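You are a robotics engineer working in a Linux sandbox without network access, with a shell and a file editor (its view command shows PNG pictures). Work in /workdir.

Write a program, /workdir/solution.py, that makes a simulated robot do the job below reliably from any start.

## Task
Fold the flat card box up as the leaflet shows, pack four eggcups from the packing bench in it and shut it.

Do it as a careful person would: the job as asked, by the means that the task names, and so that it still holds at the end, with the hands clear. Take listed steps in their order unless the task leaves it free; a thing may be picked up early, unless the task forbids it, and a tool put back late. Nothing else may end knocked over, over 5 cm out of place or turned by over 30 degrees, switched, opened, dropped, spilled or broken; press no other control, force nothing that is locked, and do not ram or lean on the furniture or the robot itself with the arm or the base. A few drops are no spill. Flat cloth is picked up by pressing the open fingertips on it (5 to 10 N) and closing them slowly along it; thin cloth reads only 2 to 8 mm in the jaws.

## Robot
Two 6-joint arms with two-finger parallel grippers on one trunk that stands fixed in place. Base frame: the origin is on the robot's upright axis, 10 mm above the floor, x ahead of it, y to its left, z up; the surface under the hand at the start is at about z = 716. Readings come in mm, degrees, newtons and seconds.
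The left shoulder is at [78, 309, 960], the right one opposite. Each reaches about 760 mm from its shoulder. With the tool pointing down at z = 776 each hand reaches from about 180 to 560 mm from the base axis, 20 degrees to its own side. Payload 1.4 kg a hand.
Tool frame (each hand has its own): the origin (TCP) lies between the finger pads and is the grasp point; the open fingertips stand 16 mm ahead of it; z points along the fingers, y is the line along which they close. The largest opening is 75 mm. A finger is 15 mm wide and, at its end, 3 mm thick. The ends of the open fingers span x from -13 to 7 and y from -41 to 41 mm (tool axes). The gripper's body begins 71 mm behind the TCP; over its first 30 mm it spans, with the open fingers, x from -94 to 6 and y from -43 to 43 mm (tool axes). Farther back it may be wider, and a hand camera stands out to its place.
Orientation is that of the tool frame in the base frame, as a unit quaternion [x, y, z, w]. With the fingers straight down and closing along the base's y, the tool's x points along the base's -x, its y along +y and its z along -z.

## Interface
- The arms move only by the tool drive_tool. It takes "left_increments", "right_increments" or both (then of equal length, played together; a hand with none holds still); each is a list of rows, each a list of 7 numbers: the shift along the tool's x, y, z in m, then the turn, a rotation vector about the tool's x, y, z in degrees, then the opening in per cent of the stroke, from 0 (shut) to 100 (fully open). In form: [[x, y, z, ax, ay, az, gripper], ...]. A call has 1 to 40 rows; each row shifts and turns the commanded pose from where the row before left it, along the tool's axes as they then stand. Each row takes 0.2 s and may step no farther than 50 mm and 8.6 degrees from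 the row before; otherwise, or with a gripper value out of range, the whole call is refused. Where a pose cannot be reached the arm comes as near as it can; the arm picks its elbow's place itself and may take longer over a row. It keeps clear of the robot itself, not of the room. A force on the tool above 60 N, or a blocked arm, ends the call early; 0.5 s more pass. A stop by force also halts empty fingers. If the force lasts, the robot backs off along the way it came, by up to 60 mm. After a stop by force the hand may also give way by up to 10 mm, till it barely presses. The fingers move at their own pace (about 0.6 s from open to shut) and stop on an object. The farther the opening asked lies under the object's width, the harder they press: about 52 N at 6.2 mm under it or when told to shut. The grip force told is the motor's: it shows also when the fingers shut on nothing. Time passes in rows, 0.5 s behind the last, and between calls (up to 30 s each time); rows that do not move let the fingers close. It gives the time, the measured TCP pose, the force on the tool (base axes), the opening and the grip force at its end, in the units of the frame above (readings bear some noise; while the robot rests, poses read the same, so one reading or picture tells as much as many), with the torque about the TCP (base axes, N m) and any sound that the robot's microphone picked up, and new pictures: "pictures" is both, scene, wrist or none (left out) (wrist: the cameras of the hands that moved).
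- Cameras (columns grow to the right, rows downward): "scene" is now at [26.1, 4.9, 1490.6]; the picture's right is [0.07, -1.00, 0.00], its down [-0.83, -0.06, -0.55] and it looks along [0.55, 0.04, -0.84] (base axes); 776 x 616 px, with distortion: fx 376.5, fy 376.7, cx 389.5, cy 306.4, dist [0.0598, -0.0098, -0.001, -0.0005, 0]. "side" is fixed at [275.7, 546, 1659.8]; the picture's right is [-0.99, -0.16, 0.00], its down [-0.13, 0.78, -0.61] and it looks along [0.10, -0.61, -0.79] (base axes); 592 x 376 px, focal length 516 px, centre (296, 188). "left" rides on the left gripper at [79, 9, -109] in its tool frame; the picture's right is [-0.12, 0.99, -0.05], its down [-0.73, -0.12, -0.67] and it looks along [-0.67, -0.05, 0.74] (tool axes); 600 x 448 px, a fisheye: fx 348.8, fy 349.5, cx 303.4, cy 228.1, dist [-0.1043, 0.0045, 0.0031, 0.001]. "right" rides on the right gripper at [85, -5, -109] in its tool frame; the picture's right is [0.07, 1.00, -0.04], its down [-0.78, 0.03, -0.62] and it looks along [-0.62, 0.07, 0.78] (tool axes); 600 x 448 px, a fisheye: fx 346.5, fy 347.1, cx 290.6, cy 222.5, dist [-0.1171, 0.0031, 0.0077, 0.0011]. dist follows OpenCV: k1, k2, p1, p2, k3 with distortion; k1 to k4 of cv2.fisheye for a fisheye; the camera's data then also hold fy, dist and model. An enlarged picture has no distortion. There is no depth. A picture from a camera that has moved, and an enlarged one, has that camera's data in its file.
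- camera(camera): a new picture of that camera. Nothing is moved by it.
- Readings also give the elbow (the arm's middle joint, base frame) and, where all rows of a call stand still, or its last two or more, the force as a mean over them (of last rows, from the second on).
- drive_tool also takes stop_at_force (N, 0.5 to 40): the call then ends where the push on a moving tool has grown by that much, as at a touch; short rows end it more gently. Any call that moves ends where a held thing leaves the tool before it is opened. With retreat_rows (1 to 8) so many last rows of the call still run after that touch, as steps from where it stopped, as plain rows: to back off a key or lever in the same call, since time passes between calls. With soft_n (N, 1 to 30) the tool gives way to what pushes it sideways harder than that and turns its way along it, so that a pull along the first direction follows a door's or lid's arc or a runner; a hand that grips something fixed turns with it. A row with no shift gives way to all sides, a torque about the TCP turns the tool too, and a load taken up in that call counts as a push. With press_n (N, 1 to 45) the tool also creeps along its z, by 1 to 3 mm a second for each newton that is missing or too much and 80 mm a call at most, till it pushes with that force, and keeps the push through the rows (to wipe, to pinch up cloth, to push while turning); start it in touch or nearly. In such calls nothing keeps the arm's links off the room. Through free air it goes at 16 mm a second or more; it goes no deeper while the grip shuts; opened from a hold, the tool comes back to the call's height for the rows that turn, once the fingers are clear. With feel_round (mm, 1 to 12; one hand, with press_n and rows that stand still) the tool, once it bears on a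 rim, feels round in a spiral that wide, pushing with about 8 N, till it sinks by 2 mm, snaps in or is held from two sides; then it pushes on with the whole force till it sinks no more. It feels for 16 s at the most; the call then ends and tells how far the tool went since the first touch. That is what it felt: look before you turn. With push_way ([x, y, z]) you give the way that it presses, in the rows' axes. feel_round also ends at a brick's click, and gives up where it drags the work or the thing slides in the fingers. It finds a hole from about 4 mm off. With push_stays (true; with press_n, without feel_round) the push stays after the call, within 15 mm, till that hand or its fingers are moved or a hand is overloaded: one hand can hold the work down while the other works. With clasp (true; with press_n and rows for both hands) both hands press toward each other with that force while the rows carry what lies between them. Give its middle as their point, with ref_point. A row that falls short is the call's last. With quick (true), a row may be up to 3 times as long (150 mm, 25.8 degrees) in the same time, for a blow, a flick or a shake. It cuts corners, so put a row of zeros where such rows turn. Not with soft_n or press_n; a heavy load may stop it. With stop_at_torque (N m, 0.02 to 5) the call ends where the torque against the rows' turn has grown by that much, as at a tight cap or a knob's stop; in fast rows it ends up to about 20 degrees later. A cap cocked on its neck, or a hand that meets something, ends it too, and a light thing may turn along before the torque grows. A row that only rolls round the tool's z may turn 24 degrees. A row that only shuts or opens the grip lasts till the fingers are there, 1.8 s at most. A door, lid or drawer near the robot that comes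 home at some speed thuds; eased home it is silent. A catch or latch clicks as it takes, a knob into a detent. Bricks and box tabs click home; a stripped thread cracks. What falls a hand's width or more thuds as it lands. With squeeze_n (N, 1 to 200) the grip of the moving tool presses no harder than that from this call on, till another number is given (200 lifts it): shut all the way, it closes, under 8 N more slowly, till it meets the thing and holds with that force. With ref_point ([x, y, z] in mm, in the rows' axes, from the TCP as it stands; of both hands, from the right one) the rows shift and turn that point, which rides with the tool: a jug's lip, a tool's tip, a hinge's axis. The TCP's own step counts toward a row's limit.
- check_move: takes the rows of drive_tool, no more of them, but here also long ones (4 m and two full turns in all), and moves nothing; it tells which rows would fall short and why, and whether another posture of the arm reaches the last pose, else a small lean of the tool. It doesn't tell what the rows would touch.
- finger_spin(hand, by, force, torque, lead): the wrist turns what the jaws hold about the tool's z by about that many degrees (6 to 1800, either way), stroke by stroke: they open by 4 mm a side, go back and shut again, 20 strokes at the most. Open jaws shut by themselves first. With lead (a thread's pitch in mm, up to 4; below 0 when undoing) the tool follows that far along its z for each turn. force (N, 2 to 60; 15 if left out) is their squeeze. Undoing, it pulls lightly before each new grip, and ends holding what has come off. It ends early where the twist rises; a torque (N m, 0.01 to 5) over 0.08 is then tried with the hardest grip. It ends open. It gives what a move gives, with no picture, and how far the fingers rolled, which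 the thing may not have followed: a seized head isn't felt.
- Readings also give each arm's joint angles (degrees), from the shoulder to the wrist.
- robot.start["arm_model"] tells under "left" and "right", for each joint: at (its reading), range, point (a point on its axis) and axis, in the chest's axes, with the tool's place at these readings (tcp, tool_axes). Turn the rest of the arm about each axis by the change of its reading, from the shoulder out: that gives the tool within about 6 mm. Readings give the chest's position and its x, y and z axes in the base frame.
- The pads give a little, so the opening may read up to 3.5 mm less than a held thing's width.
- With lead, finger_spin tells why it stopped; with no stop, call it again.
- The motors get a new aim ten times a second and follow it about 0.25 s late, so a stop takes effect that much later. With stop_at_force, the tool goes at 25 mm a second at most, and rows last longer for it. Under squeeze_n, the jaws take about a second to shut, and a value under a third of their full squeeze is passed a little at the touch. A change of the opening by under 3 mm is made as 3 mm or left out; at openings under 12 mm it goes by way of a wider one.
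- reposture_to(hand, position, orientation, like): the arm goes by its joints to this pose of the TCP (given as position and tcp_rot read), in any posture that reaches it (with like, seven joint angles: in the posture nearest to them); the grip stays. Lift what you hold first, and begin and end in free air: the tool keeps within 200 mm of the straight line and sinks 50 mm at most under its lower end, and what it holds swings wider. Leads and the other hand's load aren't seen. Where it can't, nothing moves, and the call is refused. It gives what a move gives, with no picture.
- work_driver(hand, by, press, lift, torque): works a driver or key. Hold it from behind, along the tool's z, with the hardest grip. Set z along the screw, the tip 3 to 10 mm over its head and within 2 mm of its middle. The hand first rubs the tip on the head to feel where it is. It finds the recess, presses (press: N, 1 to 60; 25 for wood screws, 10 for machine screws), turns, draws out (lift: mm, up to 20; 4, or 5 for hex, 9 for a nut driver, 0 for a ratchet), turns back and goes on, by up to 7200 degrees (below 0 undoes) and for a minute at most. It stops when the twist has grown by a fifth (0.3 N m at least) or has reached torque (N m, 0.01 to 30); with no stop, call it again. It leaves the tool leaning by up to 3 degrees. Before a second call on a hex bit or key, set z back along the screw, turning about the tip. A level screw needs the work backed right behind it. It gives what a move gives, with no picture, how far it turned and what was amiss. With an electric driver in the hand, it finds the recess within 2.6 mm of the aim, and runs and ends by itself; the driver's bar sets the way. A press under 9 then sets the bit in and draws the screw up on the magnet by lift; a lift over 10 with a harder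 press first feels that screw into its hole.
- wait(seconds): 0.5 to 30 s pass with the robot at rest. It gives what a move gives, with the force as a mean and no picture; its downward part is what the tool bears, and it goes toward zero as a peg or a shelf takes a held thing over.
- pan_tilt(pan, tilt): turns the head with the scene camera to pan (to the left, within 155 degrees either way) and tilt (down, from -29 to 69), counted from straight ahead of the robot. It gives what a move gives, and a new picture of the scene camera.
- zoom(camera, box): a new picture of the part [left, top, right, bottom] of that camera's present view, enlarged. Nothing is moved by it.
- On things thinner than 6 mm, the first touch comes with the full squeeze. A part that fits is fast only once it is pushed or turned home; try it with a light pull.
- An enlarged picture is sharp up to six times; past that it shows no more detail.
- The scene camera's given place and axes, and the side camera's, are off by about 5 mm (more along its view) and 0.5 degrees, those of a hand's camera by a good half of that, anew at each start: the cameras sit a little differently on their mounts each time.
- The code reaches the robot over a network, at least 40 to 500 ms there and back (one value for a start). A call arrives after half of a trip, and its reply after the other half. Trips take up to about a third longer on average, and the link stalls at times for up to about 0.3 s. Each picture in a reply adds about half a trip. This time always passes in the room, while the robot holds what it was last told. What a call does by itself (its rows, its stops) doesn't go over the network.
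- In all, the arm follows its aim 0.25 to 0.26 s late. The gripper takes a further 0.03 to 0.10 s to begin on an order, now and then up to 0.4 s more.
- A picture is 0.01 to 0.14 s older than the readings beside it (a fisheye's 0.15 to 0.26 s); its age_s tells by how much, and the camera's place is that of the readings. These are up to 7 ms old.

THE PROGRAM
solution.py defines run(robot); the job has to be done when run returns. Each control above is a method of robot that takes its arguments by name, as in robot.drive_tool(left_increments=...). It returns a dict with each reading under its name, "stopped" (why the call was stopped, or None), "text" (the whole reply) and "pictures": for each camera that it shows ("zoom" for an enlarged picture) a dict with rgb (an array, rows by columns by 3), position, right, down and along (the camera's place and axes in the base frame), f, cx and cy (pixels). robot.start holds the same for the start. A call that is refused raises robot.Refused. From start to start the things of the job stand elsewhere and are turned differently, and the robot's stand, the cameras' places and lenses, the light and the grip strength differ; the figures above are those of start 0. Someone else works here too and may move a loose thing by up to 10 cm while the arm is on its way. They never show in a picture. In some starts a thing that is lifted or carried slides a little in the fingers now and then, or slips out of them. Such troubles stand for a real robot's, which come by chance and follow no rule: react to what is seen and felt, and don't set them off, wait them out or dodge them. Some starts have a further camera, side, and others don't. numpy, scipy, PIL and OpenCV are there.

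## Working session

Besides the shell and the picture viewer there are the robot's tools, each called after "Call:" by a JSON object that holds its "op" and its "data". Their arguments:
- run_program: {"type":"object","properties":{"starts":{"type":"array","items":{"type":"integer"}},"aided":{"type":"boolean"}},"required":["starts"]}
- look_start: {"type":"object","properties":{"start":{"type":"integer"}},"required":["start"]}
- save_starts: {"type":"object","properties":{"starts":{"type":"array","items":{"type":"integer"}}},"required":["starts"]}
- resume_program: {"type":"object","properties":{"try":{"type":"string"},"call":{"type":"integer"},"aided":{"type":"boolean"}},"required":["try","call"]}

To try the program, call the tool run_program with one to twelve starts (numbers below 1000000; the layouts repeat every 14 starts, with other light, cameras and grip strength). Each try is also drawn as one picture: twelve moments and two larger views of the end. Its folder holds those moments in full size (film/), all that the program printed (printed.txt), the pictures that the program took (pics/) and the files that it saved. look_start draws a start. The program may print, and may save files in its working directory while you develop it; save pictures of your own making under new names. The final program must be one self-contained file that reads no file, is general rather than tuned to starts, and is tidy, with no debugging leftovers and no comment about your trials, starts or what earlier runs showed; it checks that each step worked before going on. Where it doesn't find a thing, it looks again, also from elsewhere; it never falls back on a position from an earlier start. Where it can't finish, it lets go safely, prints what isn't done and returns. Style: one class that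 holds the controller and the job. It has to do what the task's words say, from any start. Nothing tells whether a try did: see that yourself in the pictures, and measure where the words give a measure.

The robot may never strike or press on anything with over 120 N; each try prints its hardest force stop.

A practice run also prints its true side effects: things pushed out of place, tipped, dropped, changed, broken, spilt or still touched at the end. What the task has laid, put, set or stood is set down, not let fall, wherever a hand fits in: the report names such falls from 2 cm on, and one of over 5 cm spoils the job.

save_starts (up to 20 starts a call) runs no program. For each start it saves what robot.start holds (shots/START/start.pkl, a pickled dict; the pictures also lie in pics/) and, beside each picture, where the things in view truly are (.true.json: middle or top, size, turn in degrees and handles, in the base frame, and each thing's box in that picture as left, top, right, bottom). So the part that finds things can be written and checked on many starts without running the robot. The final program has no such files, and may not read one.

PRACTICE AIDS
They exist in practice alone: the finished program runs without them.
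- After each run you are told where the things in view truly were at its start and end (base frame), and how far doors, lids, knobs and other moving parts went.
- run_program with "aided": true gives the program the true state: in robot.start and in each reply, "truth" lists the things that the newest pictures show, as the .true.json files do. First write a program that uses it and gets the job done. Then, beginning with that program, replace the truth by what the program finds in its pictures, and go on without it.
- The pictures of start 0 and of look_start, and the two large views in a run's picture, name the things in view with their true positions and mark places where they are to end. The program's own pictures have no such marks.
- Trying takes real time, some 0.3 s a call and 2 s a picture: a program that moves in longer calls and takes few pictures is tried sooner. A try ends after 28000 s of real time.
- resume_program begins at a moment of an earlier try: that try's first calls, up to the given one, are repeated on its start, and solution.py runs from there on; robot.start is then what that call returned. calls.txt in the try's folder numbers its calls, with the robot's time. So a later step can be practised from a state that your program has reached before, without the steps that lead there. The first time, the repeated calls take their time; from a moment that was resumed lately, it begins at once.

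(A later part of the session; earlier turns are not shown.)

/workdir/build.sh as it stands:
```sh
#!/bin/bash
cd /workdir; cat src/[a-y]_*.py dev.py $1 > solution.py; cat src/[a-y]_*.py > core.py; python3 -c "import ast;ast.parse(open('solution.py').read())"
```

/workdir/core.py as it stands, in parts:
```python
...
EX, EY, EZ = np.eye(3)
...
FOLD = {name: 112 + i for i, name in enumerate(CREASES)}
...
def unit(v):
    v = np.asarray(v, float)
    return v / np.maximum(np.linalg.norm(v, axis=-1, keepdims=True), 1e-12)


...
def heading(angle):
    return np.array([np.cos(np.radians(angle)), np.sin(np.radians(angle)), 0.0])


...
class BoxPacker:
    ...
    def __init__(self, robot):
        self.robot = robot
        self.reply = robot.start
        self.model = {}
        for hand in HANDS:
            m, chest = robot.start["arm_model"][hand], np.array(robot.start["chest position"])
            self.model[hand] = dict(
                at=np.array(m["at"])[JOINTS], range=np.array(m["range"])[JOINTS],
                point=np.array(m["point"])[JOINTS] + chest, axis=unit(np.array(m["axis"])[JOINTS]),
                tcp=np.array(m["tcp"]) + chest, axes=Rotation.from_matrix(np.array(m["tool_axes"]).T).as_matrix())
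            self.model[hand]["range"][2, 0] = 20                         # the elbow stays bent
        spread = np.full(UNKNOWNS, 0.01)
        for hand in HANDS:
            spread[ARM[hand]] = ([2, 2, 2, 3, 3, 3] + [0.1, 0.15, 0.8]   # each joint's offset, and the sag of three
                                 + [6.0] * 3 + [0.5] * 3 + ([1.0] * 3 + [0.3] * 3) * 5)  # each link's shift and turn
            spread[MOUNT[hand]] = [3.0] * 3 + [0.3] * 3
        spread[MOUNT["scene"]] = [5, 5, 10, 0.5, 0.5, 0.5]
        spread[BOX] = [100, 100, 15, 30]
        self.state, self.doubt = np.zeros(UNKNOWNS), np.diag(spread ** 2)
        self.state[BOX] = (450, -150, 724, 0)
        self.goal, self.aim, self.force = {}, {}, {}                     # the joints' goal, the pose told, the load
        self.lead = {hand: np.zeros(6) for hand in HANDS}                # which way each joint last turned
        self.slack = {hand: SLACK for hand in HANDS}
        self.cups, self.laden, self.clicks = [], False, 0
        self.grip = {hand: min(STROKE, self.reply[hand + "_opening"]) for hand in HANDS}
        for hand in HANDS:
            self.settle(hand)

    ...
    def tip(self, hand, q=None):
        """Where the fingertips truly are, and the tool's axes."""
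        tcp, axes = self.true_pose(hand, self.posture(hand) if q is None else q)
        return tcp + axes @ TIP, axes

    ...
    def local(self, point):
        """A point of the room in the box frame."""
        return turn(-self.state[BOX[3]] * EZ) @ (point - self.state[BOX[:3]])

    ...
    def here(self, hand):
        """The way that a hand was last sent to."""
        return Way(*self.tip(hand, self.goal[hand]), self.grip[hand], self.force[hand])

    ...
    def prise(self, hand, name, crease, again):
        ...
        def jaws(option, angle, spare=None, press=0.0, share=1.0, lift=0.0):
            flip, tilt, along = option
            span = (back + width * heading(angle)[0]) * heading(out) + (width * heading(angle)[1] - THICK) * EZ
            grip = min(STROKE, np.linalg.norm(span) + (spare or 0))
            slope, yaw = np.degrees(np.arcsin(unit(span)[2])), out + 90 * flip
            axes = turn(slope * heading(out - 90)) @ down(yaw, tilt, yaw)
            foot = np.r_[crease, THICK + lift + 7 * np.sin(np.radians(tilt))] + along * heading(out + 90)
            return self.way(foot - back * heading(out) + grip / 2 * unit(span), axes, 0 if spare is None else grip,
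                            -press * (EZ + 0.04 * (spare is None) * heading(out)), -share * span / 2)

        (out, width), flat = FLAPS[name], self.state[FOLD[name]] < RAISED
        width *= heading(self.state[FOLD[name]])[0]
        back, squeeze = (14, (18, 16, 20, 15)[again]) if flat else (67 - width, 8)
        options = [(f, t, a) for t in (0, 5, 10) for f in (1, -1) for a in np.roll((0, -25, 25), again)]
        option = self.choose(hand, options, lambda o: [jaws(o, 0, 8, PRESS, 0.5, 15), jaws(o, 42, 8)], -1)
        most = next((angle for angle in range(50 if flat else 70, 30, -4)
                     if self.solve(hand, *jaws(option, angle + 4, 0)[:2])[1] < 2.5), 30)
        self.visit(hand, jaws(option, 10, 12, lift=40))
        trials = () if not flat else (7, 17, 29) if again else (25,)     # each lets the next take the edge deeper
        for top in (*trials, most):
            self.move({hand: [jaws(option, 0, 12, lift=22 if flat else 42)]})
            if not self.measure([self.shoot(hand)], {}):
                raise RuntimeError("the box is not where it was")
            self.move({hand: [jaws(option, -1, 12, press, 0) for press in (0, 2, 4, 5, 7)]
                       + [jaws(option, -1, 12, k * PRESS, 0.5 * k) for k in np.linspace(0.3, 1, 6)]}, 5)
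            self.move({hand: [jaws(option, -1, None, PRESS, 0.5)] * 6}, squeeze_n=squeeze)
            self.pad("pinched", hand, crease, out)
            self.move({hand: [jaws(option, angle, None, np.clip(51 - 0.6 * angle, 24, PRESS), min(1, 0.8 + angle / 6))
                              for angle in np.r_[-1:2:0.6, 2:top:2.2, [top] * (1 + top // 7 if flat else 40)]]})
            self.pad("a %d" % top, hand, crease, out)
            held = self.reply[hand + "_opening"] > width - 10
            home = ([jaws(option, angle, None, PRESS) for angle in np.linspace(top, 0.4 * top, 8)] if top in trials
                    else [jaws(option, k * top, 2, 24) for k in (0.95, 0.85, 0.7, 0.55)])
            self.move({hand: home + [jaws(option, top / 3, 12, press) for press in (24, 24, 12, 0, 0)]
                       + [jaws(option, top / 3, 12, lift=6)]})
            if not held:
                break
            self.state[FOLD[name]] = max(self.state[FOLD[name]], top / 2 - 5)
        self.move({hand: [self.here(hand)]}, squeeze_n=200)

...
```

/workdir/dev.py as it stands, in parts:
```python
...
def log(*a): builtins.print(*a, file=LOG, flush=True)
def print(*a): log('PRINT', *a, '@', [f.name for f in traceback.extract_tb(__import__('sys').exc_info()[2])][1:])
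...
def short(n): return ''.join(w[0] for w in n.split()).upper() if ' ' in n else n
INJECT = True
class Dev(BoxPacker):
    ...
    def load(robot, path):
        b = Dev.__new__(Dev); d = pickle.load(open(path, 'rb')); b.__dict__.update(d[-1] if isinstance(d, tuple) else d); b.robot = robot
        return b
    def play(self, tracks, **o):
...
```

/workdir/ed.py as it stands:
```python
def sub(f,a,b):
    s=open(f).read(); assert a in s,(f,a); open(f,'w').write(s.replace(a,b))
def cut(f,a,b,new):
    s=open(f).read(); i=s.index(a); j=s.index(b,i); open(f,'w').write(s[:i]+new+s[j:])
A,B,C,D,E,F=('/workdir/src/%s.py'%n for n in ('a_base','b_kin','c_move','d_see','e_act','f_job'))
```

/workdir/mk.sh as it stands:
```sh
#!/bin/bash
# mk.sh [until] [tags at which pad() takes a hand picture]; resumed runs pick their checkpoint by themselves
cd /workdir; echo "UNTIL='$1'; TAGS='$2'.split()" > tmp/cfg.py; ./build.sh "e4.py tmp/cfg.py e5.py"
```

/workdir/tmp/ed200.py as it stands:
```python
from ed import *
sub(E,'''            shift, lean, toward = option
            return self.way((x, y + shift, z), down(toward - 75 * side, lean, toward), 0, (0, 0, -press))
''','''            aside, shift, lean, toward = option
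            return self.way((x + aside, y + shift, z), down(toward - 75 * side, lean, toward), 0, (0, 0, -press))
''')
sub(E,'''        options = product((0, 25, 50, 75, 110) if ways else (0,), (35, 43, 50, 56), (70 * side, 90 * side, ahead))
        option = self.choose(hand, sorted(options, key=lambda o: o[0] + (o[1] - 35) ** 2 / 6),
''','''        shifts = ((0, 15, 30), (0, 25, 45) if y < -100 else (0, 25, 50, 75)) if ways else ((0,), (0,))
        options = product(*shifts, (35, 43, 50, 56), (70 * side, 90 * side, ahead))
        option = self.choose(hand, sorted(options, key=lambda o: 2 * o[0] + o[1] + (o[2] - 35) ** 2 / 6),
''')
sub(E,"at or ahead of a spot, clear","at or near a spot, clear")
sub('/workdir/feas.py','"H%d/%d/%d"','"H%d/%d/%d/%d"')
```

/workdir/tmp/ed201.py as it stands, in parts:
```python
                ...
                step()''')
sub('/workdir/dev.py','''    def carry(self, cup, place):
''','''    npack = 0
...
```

```bash
cd /workdir; cp tmp/src_109/* src/ && sed -i 's/^INJECT = True/INJECT = False/' dev.py && sed -i "/feas.py/d" tmp/ed200.py && ./py tmp/ed200.py && ./py -c "
from ed import *
sub(F,'''        for _ in range(3):
            try:
                step()''','''        for _ in range(4):
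            try:
                step()''')" && diff -r src tmp/src_109 | grep -c '^<'; head -48 runs/111_start214/log.txt | cut -c1-210; ls runs/111_start214/p1[6-9]*.jpg | xargs -n1 basename | tr '\n' ' '
```

```text
7
   mount right [-1.5 -1.2 -1.7  0.  -0.  -0.1]
23 cal r187/188 r89/89 r151/154 r193/198 r184/191 r173/175 [ 353.3 -155.   721.9   -9.1] T[351 -161 718 -9 t0] lid=0.0
32 cal l170/170 l70/71 l237/270 l141/147 [ 356.1 -157.1  719.6   -9.3] T[351 -161 718 -9 t0] lid=0.0?
36 LOOK s333/341 [ 355.7 -157.3   -9.3] err [ 4.5  4.  -0.3] 
43 carry l [150.  215.5  95.4] F [-0.3  0.2  1.7] T[351 -161 718 -9 t0] back=-0.0?
44 carry l [-29.7 519.2 101.7] F [-0.2  0.   1. ] T[351 -161 718 -9 t0] back=-0.0
45 carry l [-31.7 518.2  22.9] F [-0.2 -0.   1.5] T[351 -161 718 -9 t0] back=-0.0
46 carry l [-31.2 518.8  11.9] F [0.1 0.  0.3] T[351 -161 718 -9 t0] back=-0.0
48 carry [539.  36.] [406. 360.] True
54 carry l [ 55.3 270.3  99.9] F [0.1 0.1 1.2] T[351 -161 718 -9 t0] back=-0.0?
55 carry l [-109.   512.4  103.2] F [-0.1 -0.1  0.6] T[351 -161 718 -9 t0] back=-0.0
56 carry l [-111.5  510.4   23.3] F [-0.   0.1  2. ] T[351 -161 718 -9 t0] back=-0.0?
57 carry l [-111.7  511.2   11.2] F [-0.   0.   2.2] T[351 -161 718 -9 t0] back=-0.0?
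59 carry [455. 104.] [328. 366.] True
65 carry l [-79.7 281.8 101.3] F [-0.2  0.1  2.1] T[351 -161 718 -9 t0] back=-0.0?
66 carry l [ 42.6 532.2 102. ] F [ 0.1 -0.3  1.5] T[351 -161 718 -9 t0] back=-0.0
67 carry l [ 43.4 532.7  22. ] F [ 0.1 -0.3  0.9] T[351 -161 718 -9 t0] back=-0.0
68 carry l [ 44.7 532.9  11.4] F [ 0.2 -0.2 -0. ] T[351 -161 718 -9 t0] back=-0.0
70 carry [324. 136.] [484. 360.] True
76 carry l [-115.6  169.5  101.1] F [-0.3  0.3  2.2] T[351 -161 718 -9 t0] back=-0.0?
77 carry l [166.9 489.9 102.4] F [ 0.1 -0.   0.6] T[351 -161 718 -9 t0] back=-0.0
78 carry l [167.4 490.1  23.6] F [-0.1 -0.2  0.9] T[351 -161 718 -9 t0] back=-0.0
79 carry l [166.6 490.5  10.7] F [ 0.2 -0.1  0.5] T[351 -161 718 -9 t0] back=-0.0
81 carry [269.  33.] [598. 300.] True
== checkpoint get_ready call 81 t 181.6 T[351 -161 718 -9 t0] 
   edges [(-2, 221), (-93, -436)] home [398.  -5.   0.]
86 LOOK r135/146 [ 357.8 -158.1   -9.5] err [ 6.4  2.9 -0.5] 
    . 88 pinched u 47.7 v 1 z -3.7 Fu -1.9 Fv 0.1 Fz -34.7 g 58.5 15 T[353 -161 718 -9 t0] 
    . 89 a 25 u 40.8 v 1 z 16.3 Fu -3.2 Fv 0.1 Fz -32.4 g 57.4 15 T[349 -161 718 -9 t0] FS=23.1
92 LOOK r131/142 [ 351.7 -160.6   -9.2] err [ 6.9  3.2 -0.6] 
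    . 94 pinched u 48.0 v 0 z -3.4 Fu -1.9 Fv 0.2 Fz -34.7 g 58.9 15 T[347 -164 718 -9 t0] FS=8.3
    . 95 a 50 u 26.5 v 1 z 30.9 Fu -1.2 Fv -0.5 Fz -24.7 g 46.7 9 T[335 -163 718 -8 t0] FS=49.0
102 LOOK s300/341 r164/209 [ 338.8 -159.4   -8.6] err [ 7.4  4.6 -0.3] FS=20(21) 
106 LOOK r126/162 [ 340.2 -160.6   -8.9] err [ 8.8  3.4 -0.5] 
    . 108 pinched u 45.3 v -0 z -3.7 Fu -1.8 Fv 0.2 Fz -35.0 g 62.7 6 T[334 -164 718 -8 t0] FS=21.2
    . 110 a 70 u 12.9 v 1 z 38.1 Fu -2.7 Fv -0.3 Fz -22.5 g 46.4 7 T[331 -165 718 -8 t0] FS=90.9
117 LOOK s291/340 r145/190 [ 338.  -161.7   -8. ] err [ 7.4  5.3 -0.3] FS=52(52) 
117 drag [398.  -5.   0.]
127 LOOK s334/341 [390.3  -7.9   2. ] err [8.3 3.1 0. ] FS=50() 
== checkpoint fetch_blank call 127 t 312.5 T[382 -11 718 2 t0] FS=52.2?
   mount right [-1.5 -1.8 -1.8 -0.2  0.  -0.2]
152 cal r193/238 r219/248 r169/186 r134/135 r88/94 r140/142 r124/132 r160/170 r218/231 r234/259 [390.2  -8.3 719.2   2. ] T[382 -11 718 2 t0] lid=0.0
   mount left [-0.1  1.   0.3  0.   0.1  0. ]
179 cal l187/203 l246/256 l125/132 l133/139 l124/127 l180/204 l184/193 l180/181 l118/120 l248/255 [389.7  -8.2 719.6   2.1] T[382 -11 718 2 t0] lid=0.0?
== checkpoint gauge_arms call 179 t 406.4 T[382 -11 718 2 t0] FS=52.2
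185 LOOK l123/132 [390.   -7.9   2.2] err [ 8.   3.5 -0.4] 
    . 187 pinched u 58.0 v 2 z -0.2 Fu -1.3 Fv 0.0 Fz -36.1 g 67.3 15 T[382 -6 718 3 t0] FS=52.1
    . 188 a 25 u 13.3 v -10 z 10.2 Fu -0.3 Fv -1.4 Fz -33.5 g 66.5 15 T[408 -50 718 5 t0] rim=6.2 inner=6.3 FS=52.1
p161_left.jpg p163_left.jpg p165_left.jpg p167_left.jpg p169_left.jpg p171_left.jpg p173_left.jpg p175_left.jpg p177_left.jpg p179_left.jpg p185_left.jpg p191_left.jpg p195_left.jpg p197_scene.jpg 
```

```bash
cd /workdir && sed -n 49,85p runs/111_start214/log.txt | cut -c1-150; grep -h -A1 "pinched u 5[0-9]" runs/111_start20[5-9]/log.txt | grep -v '^--' | cut -c1-120 | head -24
```

```text
191 LOOK l0/134 [390.   -7.9   2.2] err [-9.  25.7 -3.8] inner=8(0) LOST
PRINT While folding the inner: the box is not where it was @ ['act', 'prise']
197 LOOK s337/341 l213/235 [406.3 -30.3   5.6] err [ 7.3  3.3 -0.4] inner=2(0) 
201 LOOK l127/143 [406.4 -30.5   5.7] err [ 7.4  3.1 -0.3] 
    . 203 pinched u 60.4 v 26 z 0.1 Fu -1.4 Fv 0.2 Fz -36.5 g 69.9 13 T[399 -30 718 6 t0] FS=52.0
    . 204 a 7 u 40.2 v 21 z -0.0 Fu -0.4 Fv -0.2 Fz -34.8 g 69.9 13 T[409 -48 718 7 t0] rim=1.2 FS=52.0
207 LOOK l0/154 [406.4 -30.5   5.7] err [-5.  28.5 -1.3] LOST
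PRINT While folding the inner: the box is not where it was @ ['act', 'prise']
213 LOOK s336/341 l218/237 [418.8 -55.4   6.7] err [ 7.4  3.6 -0.3] inner=3(-0) 
   choose prise left (-1, 0, np.int64(25)) room -0 joint-0
217 LOOK l133/143 [419.1 -56.    6.8] err [ 7.7  3.  -0.2] 
    . 219 pinched u 59.9 v 28 z -0.3 Fu -1.2 Fv 0.0 Fz -36.1 g 69.5 19 T[411 -56 718 7 t0] FS=52.0
    . 220 a 7 u 41.9 v 24 z -0.1 Fu -0.3 Fv -0.3 Fz -34.5 g 69.5 20 T[421 -73 718 8 t0] rim=1.3 FS=52.0
223 LOOK l122/142 [430.7 -77.    7.8] err [ 7.7  3.4 -0.2] 
    . 225 pinched u 61.7 v 27 z -1.1 Fu -1.3 Fv 0.6 Fz -37.5 g 66.1 19 T[423 -77 718 8 t0] FS=52.0
    . 226 a 17 u 16.5 v 17 z 2.9 Fu -0.3 Fv -1.1 Fz -33.5 g 65.7 18 T[448 -118 718 10 t0] rim=2.7 inner=2.5 FS=52.0
229 LOOK l0/149 [430.7 -77.    7.8] err [-9.9 32.6 -2.4] LOST
PRINT While folding the inner: the box is not where it was @ ['act', 'prise']
235 LOOK s336/340 l106/112 [ 447.4 -105.6    9.9] err [ 6.8  4.  -0.4] inner=2(-0) 
   choose prise left (-1, 10, np.int64(25)) room -27 
239 LOOK l119/145 [ 448.7 -105.5   10. ] err [ 8.1  4.1 -0.2] 
    . 241 pinched u 62.6 v 34 z -1.3 Fu -1.0 Fv 0.5 Fz -35.0 g 69.9 14 T[441 -106 718 10 t0] FS=52.0
    . 242 a 7 u 42.8 v 31 z -1.4 Fu -0.2 Fv 0.2 Fz -31.9 g 69.9 14 T[450 -123 718 11 t0] FS=52.0
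245 LOOK l0/151 [ 448.7 -105.5   10. ] err [-5.3 33.5 -2. ] LOST
PRINT While folding the inner: the box is not where it was @ ['act', 'prise']
251 LOOK s335/340 l113/121 [ 460.8 -135.    11.6] err [ 6.8  4.  -0.4] inner=3(-0) 
PRINT While trying to lift the blank's edges off the bench: the inner does not stay folded @ ['break_creases', 'break_crease', 'fold']
251 drag [398.  -5.   0.]
261 LOOK s333/341 [387.7  -9.1   1.9] err [ 7.7  2.9 -0.1] FS=51() 
265 LOOK l120/132 [388.1  -8.5   1.9] err [ 7.9  3.7 -0.1] 
    . 267 pinched u 58.0 v 3 z -0.5 Fu -1.3 Fv 0.0 Fz -36.0 g 67.3 15 T[380 -8 718 2 t0] FS=52.1
    . 268 a 25 u 16.9 v -8 z 11.2 Fu -0.5 Fv -1.4 Fz -32.8 g 66.1 14 T[402 -47 718 5 t0] rim=6.4 inner=6.6 FS=52.1
271 LOOK l0/133 [388.1  -8.5   1.9] err [-7.1 25.5 -3. ] inner=8(1) LOST
PRINT While folding the inner: the box is not where it was @ ['act', 'prise']
277 LOOK s333/341 l211/232 [402.6 -30.6   4.6] err [ 7.4  3.4 -0.3] inner=3(1) 
281 LOOK l135/144 [402.9 -30.6   4.8] err [ 7.7  3.4 -0.2] 
    . 283 pinched u 60.5 v 27 z -0.2 Fu -1.3 Fv 0.1 Fz -36.2 g 69.9 13 T[395 -30 718 5 t0] rim=1.1 FS=52.1
    . 218 pinched u 55.7 v 5 z -2.3 Fu -0.9 Fv -0.1 Fz -34.2 g 66.6 11 T[396 -9 733 -1 t0] FS=80.1 FFE=-1.1 FBE=-1.1
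    . 219 a 25 u 52.1 v 3 z 22.3 Fu -1.7 Fv -0.1 Fz -34.8 g 65.0 15 T[396 -9 733 -1 t0] rim=12.4 inner=13.5 FS=80.1 FFE=
    . 224 pinched u 55.9 v 5 z -2.1 Fu -1.0 Fv -0.1 Fz -34.5 g 67.2 17 T[396 -6 733 -1 t0] rim=1.1 FS=80.1 FFE=-1.1 FBE=
    . 225 a 50 u -1.8 v -5 z 6.7 Fu -0.3 Fv 0.5 Fz -22.9 g 0.0 46 T[404 -14 733 0 t0] inner=8.7 FS=73.9 FFE=-1.1 FBE=-1.
    . 238 pinched u 56.8 v 28 z -2.1 Fu -1.0 Fv -0.0 Fz -35.3 g 68.9 16 T[403 -15 733 0 t0] inner=8.8 FS=73.9 FFE=-1.1 F
    . 239 a 7 u 55.9 v 28 z 3.8 Fu -0.9 Fv 0.2 Fz -35.4 g 68.3 12 T[403 -16 733 0 t0] rim=1.8 inner=14.0 FS=73.9 FFE=-1.
    . 244 pinched u 56.5 v 29 z -1.9 Fu -1.0 Fv -0.1 Fz -34.9 g 69.2 16 T[403 -14 733 0 t0] rim=1.3 inner=11.1 FS=73.9 F
    . 245 a 17 u 54.0 v 27 z 14.8 Fu -1.3 Fv 0.0 Fz -35.6 g 67.2 14 T[403 -14 733 0 t0] rim=6.3 inner=24.0 FS=73.9 FFE=-
    . 250 pinched u 56.5 v 28 z -2.0 Fu -1.0 Fv -0.1 Fz -35.2 g 69.2 11 T[402 -12 733 0 t0] rim=1.3 inner=10.4 FS=73.9 F
    . 251 a 29 u 49.5 v 26 z 26.0 Fu -1.5 Fv -0.1 Fz -34.1 g 65.5 13 T[403 -12 733 0 t0] rim=10.1 inner=32.4 FS=73.9 FFE
    . 256 pinched u 56.3 v 28 z -1.7 Fu -1.1 Fv -0.1 Fz -35.6 g 68.9 16 T[402 -10 733 0 t0] rim=1.3 inner=13.4 FS=73.9 F
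    . 257 a 50 u 35.0 v 25 z 38.2 Fu -1.8 Fv 0.1 Fz -24.7 g 46.5 14 T[403 -18 733 0 t0] inner=57.9 FS=73.9 FFE=-1.1 FBE=
    . 330 pinched u 56.2 v 36 z 1.1 Fu -1.0 Fv -0.3 Fz -35.4 g 63.3 17 T[428 -24 732 -1 t0] inner=26.7? flap=21.6? FS=80
    . 331 a 25 u 52.1 v 31 z 24.1 Fu -1.6 Fv -0.1 Fz -35.7 g 61.9 15 T[429 -24 732 -1 t0] inner=26.7? flap=21.6? FS=80.1
    . 336 pinched u 56.1 v 36 z 1.2 Fu -1.0 Fv -0.4 Fz -34.7 g 61.9 17 T[425 -24 732 -1 t0] inner=26.7? flap=21.6? FS=80
    . 337 a 42 u 49.9 v 29 z 37.6 Fu -3.1 Fv 0.3 Fz -25.5 g 46.8 18 T[426 -24 732 -1 t0] inner=26.7? flap=21.6? FS=80.0 
    . 102 pinched u 54.2 v 4 z -4.7 Fu -0.6 Fv -0.1 Fz -34.1 g 68.6 14 T[516 -192 729 -33 t0] 
    . 103 a 25 u 49.8 v 3 z 19.1 Fu -1.1 Fv 0.0 Fz -36.1 g 66.4 15 T[516 -192 729 -33 t0] NS=26.8
    . 108 pinched u 52.2 v 4 z -4.9 Fu -0.5 Fv -0.4 Fz -33.1 g 69.3 15 T[515 -191 729 -33 t0] NS=10.1
    . 109 a 46 u 31.0 v 1 z 36.5 Fu 0.3 Fv -0.0 Fz -27.8 g 55.3 12 T[517 -193 729 -33 t0] NS=56.8
    . 221 pinched u 54.0 v 4 z -12.5 Fu -0.2 Fv 1.0 Fz -30.8 g 65.3 15 T[419 -4 729 -1 t0] NS=50.3
    . 222 a 25 u 48.8 v 3 z 11.0 Fu -1.5 Fv 0.7 Fz -31.4 g 63.7 15 T[419 -4 729 -1 t0] rim=12.3 inner=13.1 NS=50.3
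    . 227 pinched u 53.9 v 3 z -11.5 Fu -0.2 Fv 0.9 Fz -30.4 g 66.4 14 T[419 -1 729 -1 t0] NS=50.2
    . 228 a 50 u 31.8 v -4 z 34.6 Fu -0.7 Fv 0.7 Fz -26.3 g 50.8 8 T[419 -6 729 -1 t0] rim=4.7 inner=43.9 NS=50.2
```

```bash
cd /workdir && cat > tmp/w5.py <<'EOF'
import glob,re
for d in sorted(glob.glob('/workdir/runs/1[01][018]_*')):
    if d[14:17] not in('108','110','111'): continue
    o=[];p=None
    for l in open(d+'/log.txt'):
        m=re.match(r' +\. \d+ (pinched|a \d+) u (\S+) v (\S+) z (\S+) .* g (\S+) \S+ T\[(\S+) (\S+) ',l)
        if not m: continue
        if m[1]=='pinched': p=m
        elif p and m[1]=='a 25' and float(m[5])>30: o.append('%d,%d'%(int(m[6])-int(p[6]),int(m[7])-int(p[7])))
    print(d[14:17],d[-3:],*o[:9])
EOF
python3 tmp/w5.py | awk '{printf "%s | ", $0} NR%2==0 {print ""}'
cat > tmp/ed202.py <<'EOF'
from ed import *
sub(E,'''                            -press * (EZ + 0.04 * (spare is None) * heading(out)), -share * span / 2)
''','''                            -press * (EZ + (spare is None) * slant), -share * span / 2)
''')
sub(E,'''        width *= heading(self.state[FOLD[name]])[0]
''','''        width *= heading(self.state[FOLD[name]])[0]
        slant = self.slants.setdefault(name, 0.04 * heading(out))
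''')
sub(E,'''            held = self.reply[hand + "_opening"] > width - 10
''','''            held = self.reply[hand + "_opening"] > width - 10
            skid = (self.local(self.tip(hand)[0]) - self.local(self.here(hand).point)) * (1, 1, 0)
            log("   skid", skid, slant * 100)  # DEV
            if held and np.linalg.norm(skid) > 10 + top / 3:             # on a slick bench, push against the skid
                slant += 0.06 * unit(skid)
''')
sub(A,'''        self.cups, self.laden, self.clicks = [], False, 0
''','''        self.cups, self.laden, self.clicks = [], False, 0
        self.slants = {}                                                 # how the push leans to prise each panel
''')
sub('/workdir/dev.py',"b.robot = robot\n","b.robot = robot; b.__dict__.setdefault('slants', {})\n")
EOF
./py tmp/ed202.py && ./mk.sh break_creases && ./py feas.py 398,-5,0
```

```text
108 161 0,0 0,0 0,0 | 108 182 0,0 0,0 0,0 0,0 0,0 0,0 | 
108 183 0,0 0,0 0,0 0,0 0,0 | 108 184 -1,0 0,0 -1,0 0,0 0,0 | 
108 185 0,0 0,0 1,0 0,0 0,0 | 108 186 0,0 0,0 0,0 0,0 0,0 0,0 | 
108 187 0,0 0,0 0,0 0,0 31,5 6,-3 | 108 188 0,1 0,0 1,0 0,0 0,0 | 
108 189 0,0 0,0 0,0 0,0 0,0 0,0 | 108 190 0,0 0,1 0,0 0,0 0,0 0,0 | 
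108 191 0,0 0,0 0,0 0,-1 0,0 0,0 | 108 192 0,1 -1,0 0,0 0,0 0,0 1,0 | 
110 193 0,0 0,0 0,0 | 110 196 -1,0 0,0 0,0 | 
110 200 0,0 0,0 0,0 0,0 0,0 0,0 | 110 201 0,0 0,1 0,0 0,0 0,0 0,0 | 
110 203 0,0 0,0 0,0 0,0 0,0 0,0 | 111 205 0,0 0,0 0,0 0,0 1,0 0,0 | 
111 206 0,0 0,0 0,-1 0,0 0,0 0,0 | 111 207 1,0 0,0 0,0 0,0 0,0 0,0 | 
111 208 0,1 0,0 0,0 0,0 0,0 | 111 209 0,0 -1,0 0,0 0,0 | 
111 210 0,0 0,0 0,0 0,0 0,0 0,0 | 111 211 1,-1 0,-1 0,0 0,0 0,0 | 
111 212 1,0 0,0 0,0 0,0 0,0 | 111 213 0,0 0,0 0,0 0,0 0,-1 | 
111 214 -4,0 26,-44 22,-39 24,-44 30,-48 | 111 215 0,0 0,0 0,0 -1,-1 0,0 0,0 | 
111 216 0,0 0,0 0,0 0,0 0,0 0,0 | 398.0 -5.0 0.0 prise:AIM24 prise:-1t prise:AIM12 view:AIM26 view:AIM25 hold:1x
```

Call:
{"op": "resume_program", "data": {"try": "111_start214", "call": 179, "aided": true}}

```text
start 214: the program ran to its end; ended at 762 s after 132 calls; force stops 0; side effects: none; picture: runs/112_start214/film.png
truly, at the start (base frame, mm): flat card box middle [351.0, -161.0, 718.0], turned 171.0 degrees; eggcup middle [532.0, 34.0, 735.0], turned -174.0 degrees; flat card box inside top [351.0, -163.0, 720.0], turned 171.0 degrees; eggcup middle [316.0, 134.0, 735.0], turned 69.0 degrees; eggcup middle [448.0, 103.0, 735.0], turned 138.0 degrees; eggcup middle [262.0, 31.0, 735.0], turned -32.0 degrees; flat card box back wall middle [334.0, -272.0, 718.0], turned to -0.0 degrees (shut 90.0, open 0.0); flat card box left side middle [457.0, -178.0, 718.0], turned to -0.0 degrees (shut 90.0, open 0.0); flat card box right side middle [245.0, -144.0, 718.0], turned to -0.0 degrees (shut 90.0, open 0.0); flat card box front wall middle [369.0, -50.0, 718.0], turned to -0.0 degrees (shut 90.0, open 0.0); flat card box left back ear middle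 [440.0, -288.0, 718.0], turned to 0.0 degrees (shut 90.0, open 0.0); flat card box right back ear middle [228.0, -255.0, 718.0], turned to 0.0 degrees (shut 90.0, open 0.0); flat card box wall top middle [373.0, -22.0, 718.0], turned to -0.0 degrees (shut 90.0, open 0.0); flat card box left front ear middle [474.0, -66.0, 718.0], turned to -0.0 degrees (shut 90.0, open 0.0); flat card box right front ear middle [263.0, -33.0, 718.0], turned to -0.0 degrees (shut 90.0, open 0.0); flat card box inner wall middle [377.0, 7.0, 718.0], turned to -0.0 degrees (shut 90.0, open 0.0)
truly, at the end (base frame, mm): flat card box middle [407.0, 0.0, 718.0], turned -177.0 degrees; eggcup middle [399.0, 359.0, 735.0], turned -129.0 degrees; flat card box inside top [407.0, -2.0, 720.0], turned -177.0 degrees; eggcup middle [321.0, 365.0, 735.0], turned -177.0 degrees; eggcup middle [478.0, 361.0, 735.0], turned 113.0 degrees; eggcup middle [588.0, 300.0, 735.0], turned 12.0 degrees; paperweight middle [307.0, 731.0, 763.0], turned -19.0 degrees; folded green t-shirt middle [267.0, 758.0, 746.0]; folded green t-shirt middle [271.0, 751.0, 726.0]; flat card box lid flap middle [426.0, -319.0, 728.0], turned to 26.5 degrees (shut 90.0, open 0.0); flat card box right lid wing middle [325.0, -228.0, 726.0], turned to 24.5 degrees (shut 90.0, open 0.0); saucer middle [519.0, 743.0, 729.0], turned -32.0 degrees
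truly, parts that move: flat card box back wall turns from 90 (shut) to 0 (open) degrees: -0 at the start, -0.4 to 0.4 on the way, -0 at the end; flat card box left side turns from 90 (shut) to 0 (open) degrees: -0 at the start, -0 to 90.9 on the way, 51.8 at the end; flat card box right side turns from 90 (shut) to 0 (open) degrees: -0 at the start, -0 to 50.4 on the way, 23.5 at the end; flat card box front wall turns from 90 (shut) to 0 (open) degrees: -0 at the start, -0.1 to 0.4 on the way, 0.4 at the end; flat card box left back ear turns from 90 (shut) to 0 (open) degrees: 0 at the start, 0 to 0.2 on the way, 0.2 at the end; flat card box right back ear turns from 90 (shut) to 0 (open) degrees: 0 at the start, 0 to 0.1 on the way, 0 at the end; flat card box wall top turns from 90 (shut) to 0 (open) degrees: -0 at the start, -0 to 6.3 on the way, 0.8 at the end; flat card box left front ear turns from 90 (shut) to 0 (open) degrees: -0 at the start, -0 to -0 on the way, -0 at the end
```

```bash
cd /workdir && grep -v "pinched\|LOOK [lr]" runs/112_start214/log.txt | cut -c1-112 | sed 's/  */ /g' | paste -sd' \n' | cut -c1-240 | head -40
```

```text
from 111_start214/ck_gauge_arms.pkl  . 188 a 25 u 13.6 v -10 z 10.5 Fu -0.3 Fv -1.4 Fz -33.2 g 66.5 15 T[407 -49 718 5 t0] rim=6.3 inner=6.4 FS=5
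 skid [ 12.5 -36.5 -0. ] [0. 4. 0.]  . 194 a 50 u 42.5 v 1 z 41.4 Fu -1.5 Fv 0.6 Fz -23.2 g 53.6 13 T[396 -23 718 5 t0] rim=5.1 inner=44.9 FS=52.
 skid [-1.1 11.3 0. ] [ 1.9 -1.7 0. ] 201 LOOK s336/341 l211/235 [403.3 -30.8 5.5] err [ 7.3 3.4 -0.4] inner=22(20) 
201 drag [398. -5. 0.] 211 LOOK s328/340 [375.3 -6.3 4. ] err [7.3 2.7 0. ] FS=50() 
211 drag [398. -5. 0.] 221 LOOK s325/340 [389.2 -3.5 2. ] err [ 7.2 3.5 -0. ] FS=50() 
 . 228 a 25 u 29.2 v 1 z 12.1 Fu -2.9 Fv 0.0 Fz -33.7 g 50.5 14 T[374 -7 718 2 t0] inner=19.7? FS=52.1 FW=22.  skid [-7.1 2. -0. ] [4. 0. 0.]
 . 234 a 50 u 20.3 v 2 z 26.7 Fu -0.1 Fv -1.0 Fz -26.7 g 43.3 12 T[365 -10 718 2 t0] inner=19.7? FS=52.0 FW=5  skid [-3.9 3.1 -0. ] [4. 0. 0.]
241 LOOK s329/341 r142/160 [370.4 -6.6 1.7] err [ 7.5 3.2 -0.4] FW=25(25)  241 drag [398. -5. 0.]
251 LOOK s328/341 [390.5 -5.2 1.9] err [ 7.5 2.8 -0.1] FS=50()   . 258 a 25 u 40.3 v -2 z 15.2 Fu -2.5 Fv -0.0 Fz -33.5 g 52.1 14 T[384 -14 718 2 t0] inner=19.7? flap=24.4 F
 skid [-3.2 -4.2 -0. ] [ 0. -4. 0.]  . 264 a 50 u 28.2 v -0 z 31.3 Fu -1.5 Fv -0.3 Fz -25.5 g 41.0 11 T[384 -10 718 2 t0] inner=19.7? flap=52.7 F
 skid [-1.1 -6. 0. ] [ 0. -4. 0.] 271 LOOK s325/339 r111/120 [387.2 0.5 2.3] err [ 7.5 2.8 -0.7] flap=24(27) 
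 choose prise right (-1, 0, np.int64(25)) room -2 trunk-2  . 278 a 25 u 33.1 v 26 z 15.9 Fu -0.9 Fv -0.8 Fz -35.1 g 62.3 15 T[394 0 718 4 t0] inner=19.7? flap=26.6? FS
 skid [12.9 -2.8 -0. ] [-4. 0. 0.]  . 284 a 50 u 35.8 v 28 z 37.1 Fu -1.5 Fv -0.1 Fz -24.7 g 47.1 12 T[391 -6 718 2 t0] inner=19.7? flap=26.6? F
 skid [-8.7 -4.3 0. ] [-4. 0. 0.] 291 LOOK s319/339 r202/216 [408.5 -4.5 1.4] err [ 7.3 2.9 -0.4] NS=23(24) 
 . 298 a 25 u 38.5 v 2 z 16.5 Fu -1.0 Fv -0.2 Fz -37.0 g 51.3 16 T[400 -6 718 2 t0] inner=19.7? flap=26.5 FS=  skid [-2.1 -2.8 -0. ] [-4. 0. 0.]
 . 304 a 50 u 30.6 v 2 z 30.8 Fu -1.5 Fv -0.3 Fz -24.7 g 39.5 12 T[402 -3 718 3 t0] inner=19.7? flap=26.5 FS=  skid [-8.6 -2.5 0. ] [-4. 0. 0.]
311 LOOK s315/367 r195/218 [413.9 2.9 3.1] err [ 7.2 2.7 -0.5] NW=23(24)  == checkpoint break_creases call 311 t 761.7 T[407 0 718 3 t0] inner=19.7? flap=26.5 FS=51.8? FW=25.1 NS=23.5 NW
```

```bash
cd /workdir; ./mk.sh; cat tmp/cfg.py; grep -n "^INJECT" solution.py
```

```text
UNTIL=''; TAGS=''.split()
1742:INJECT = False
```

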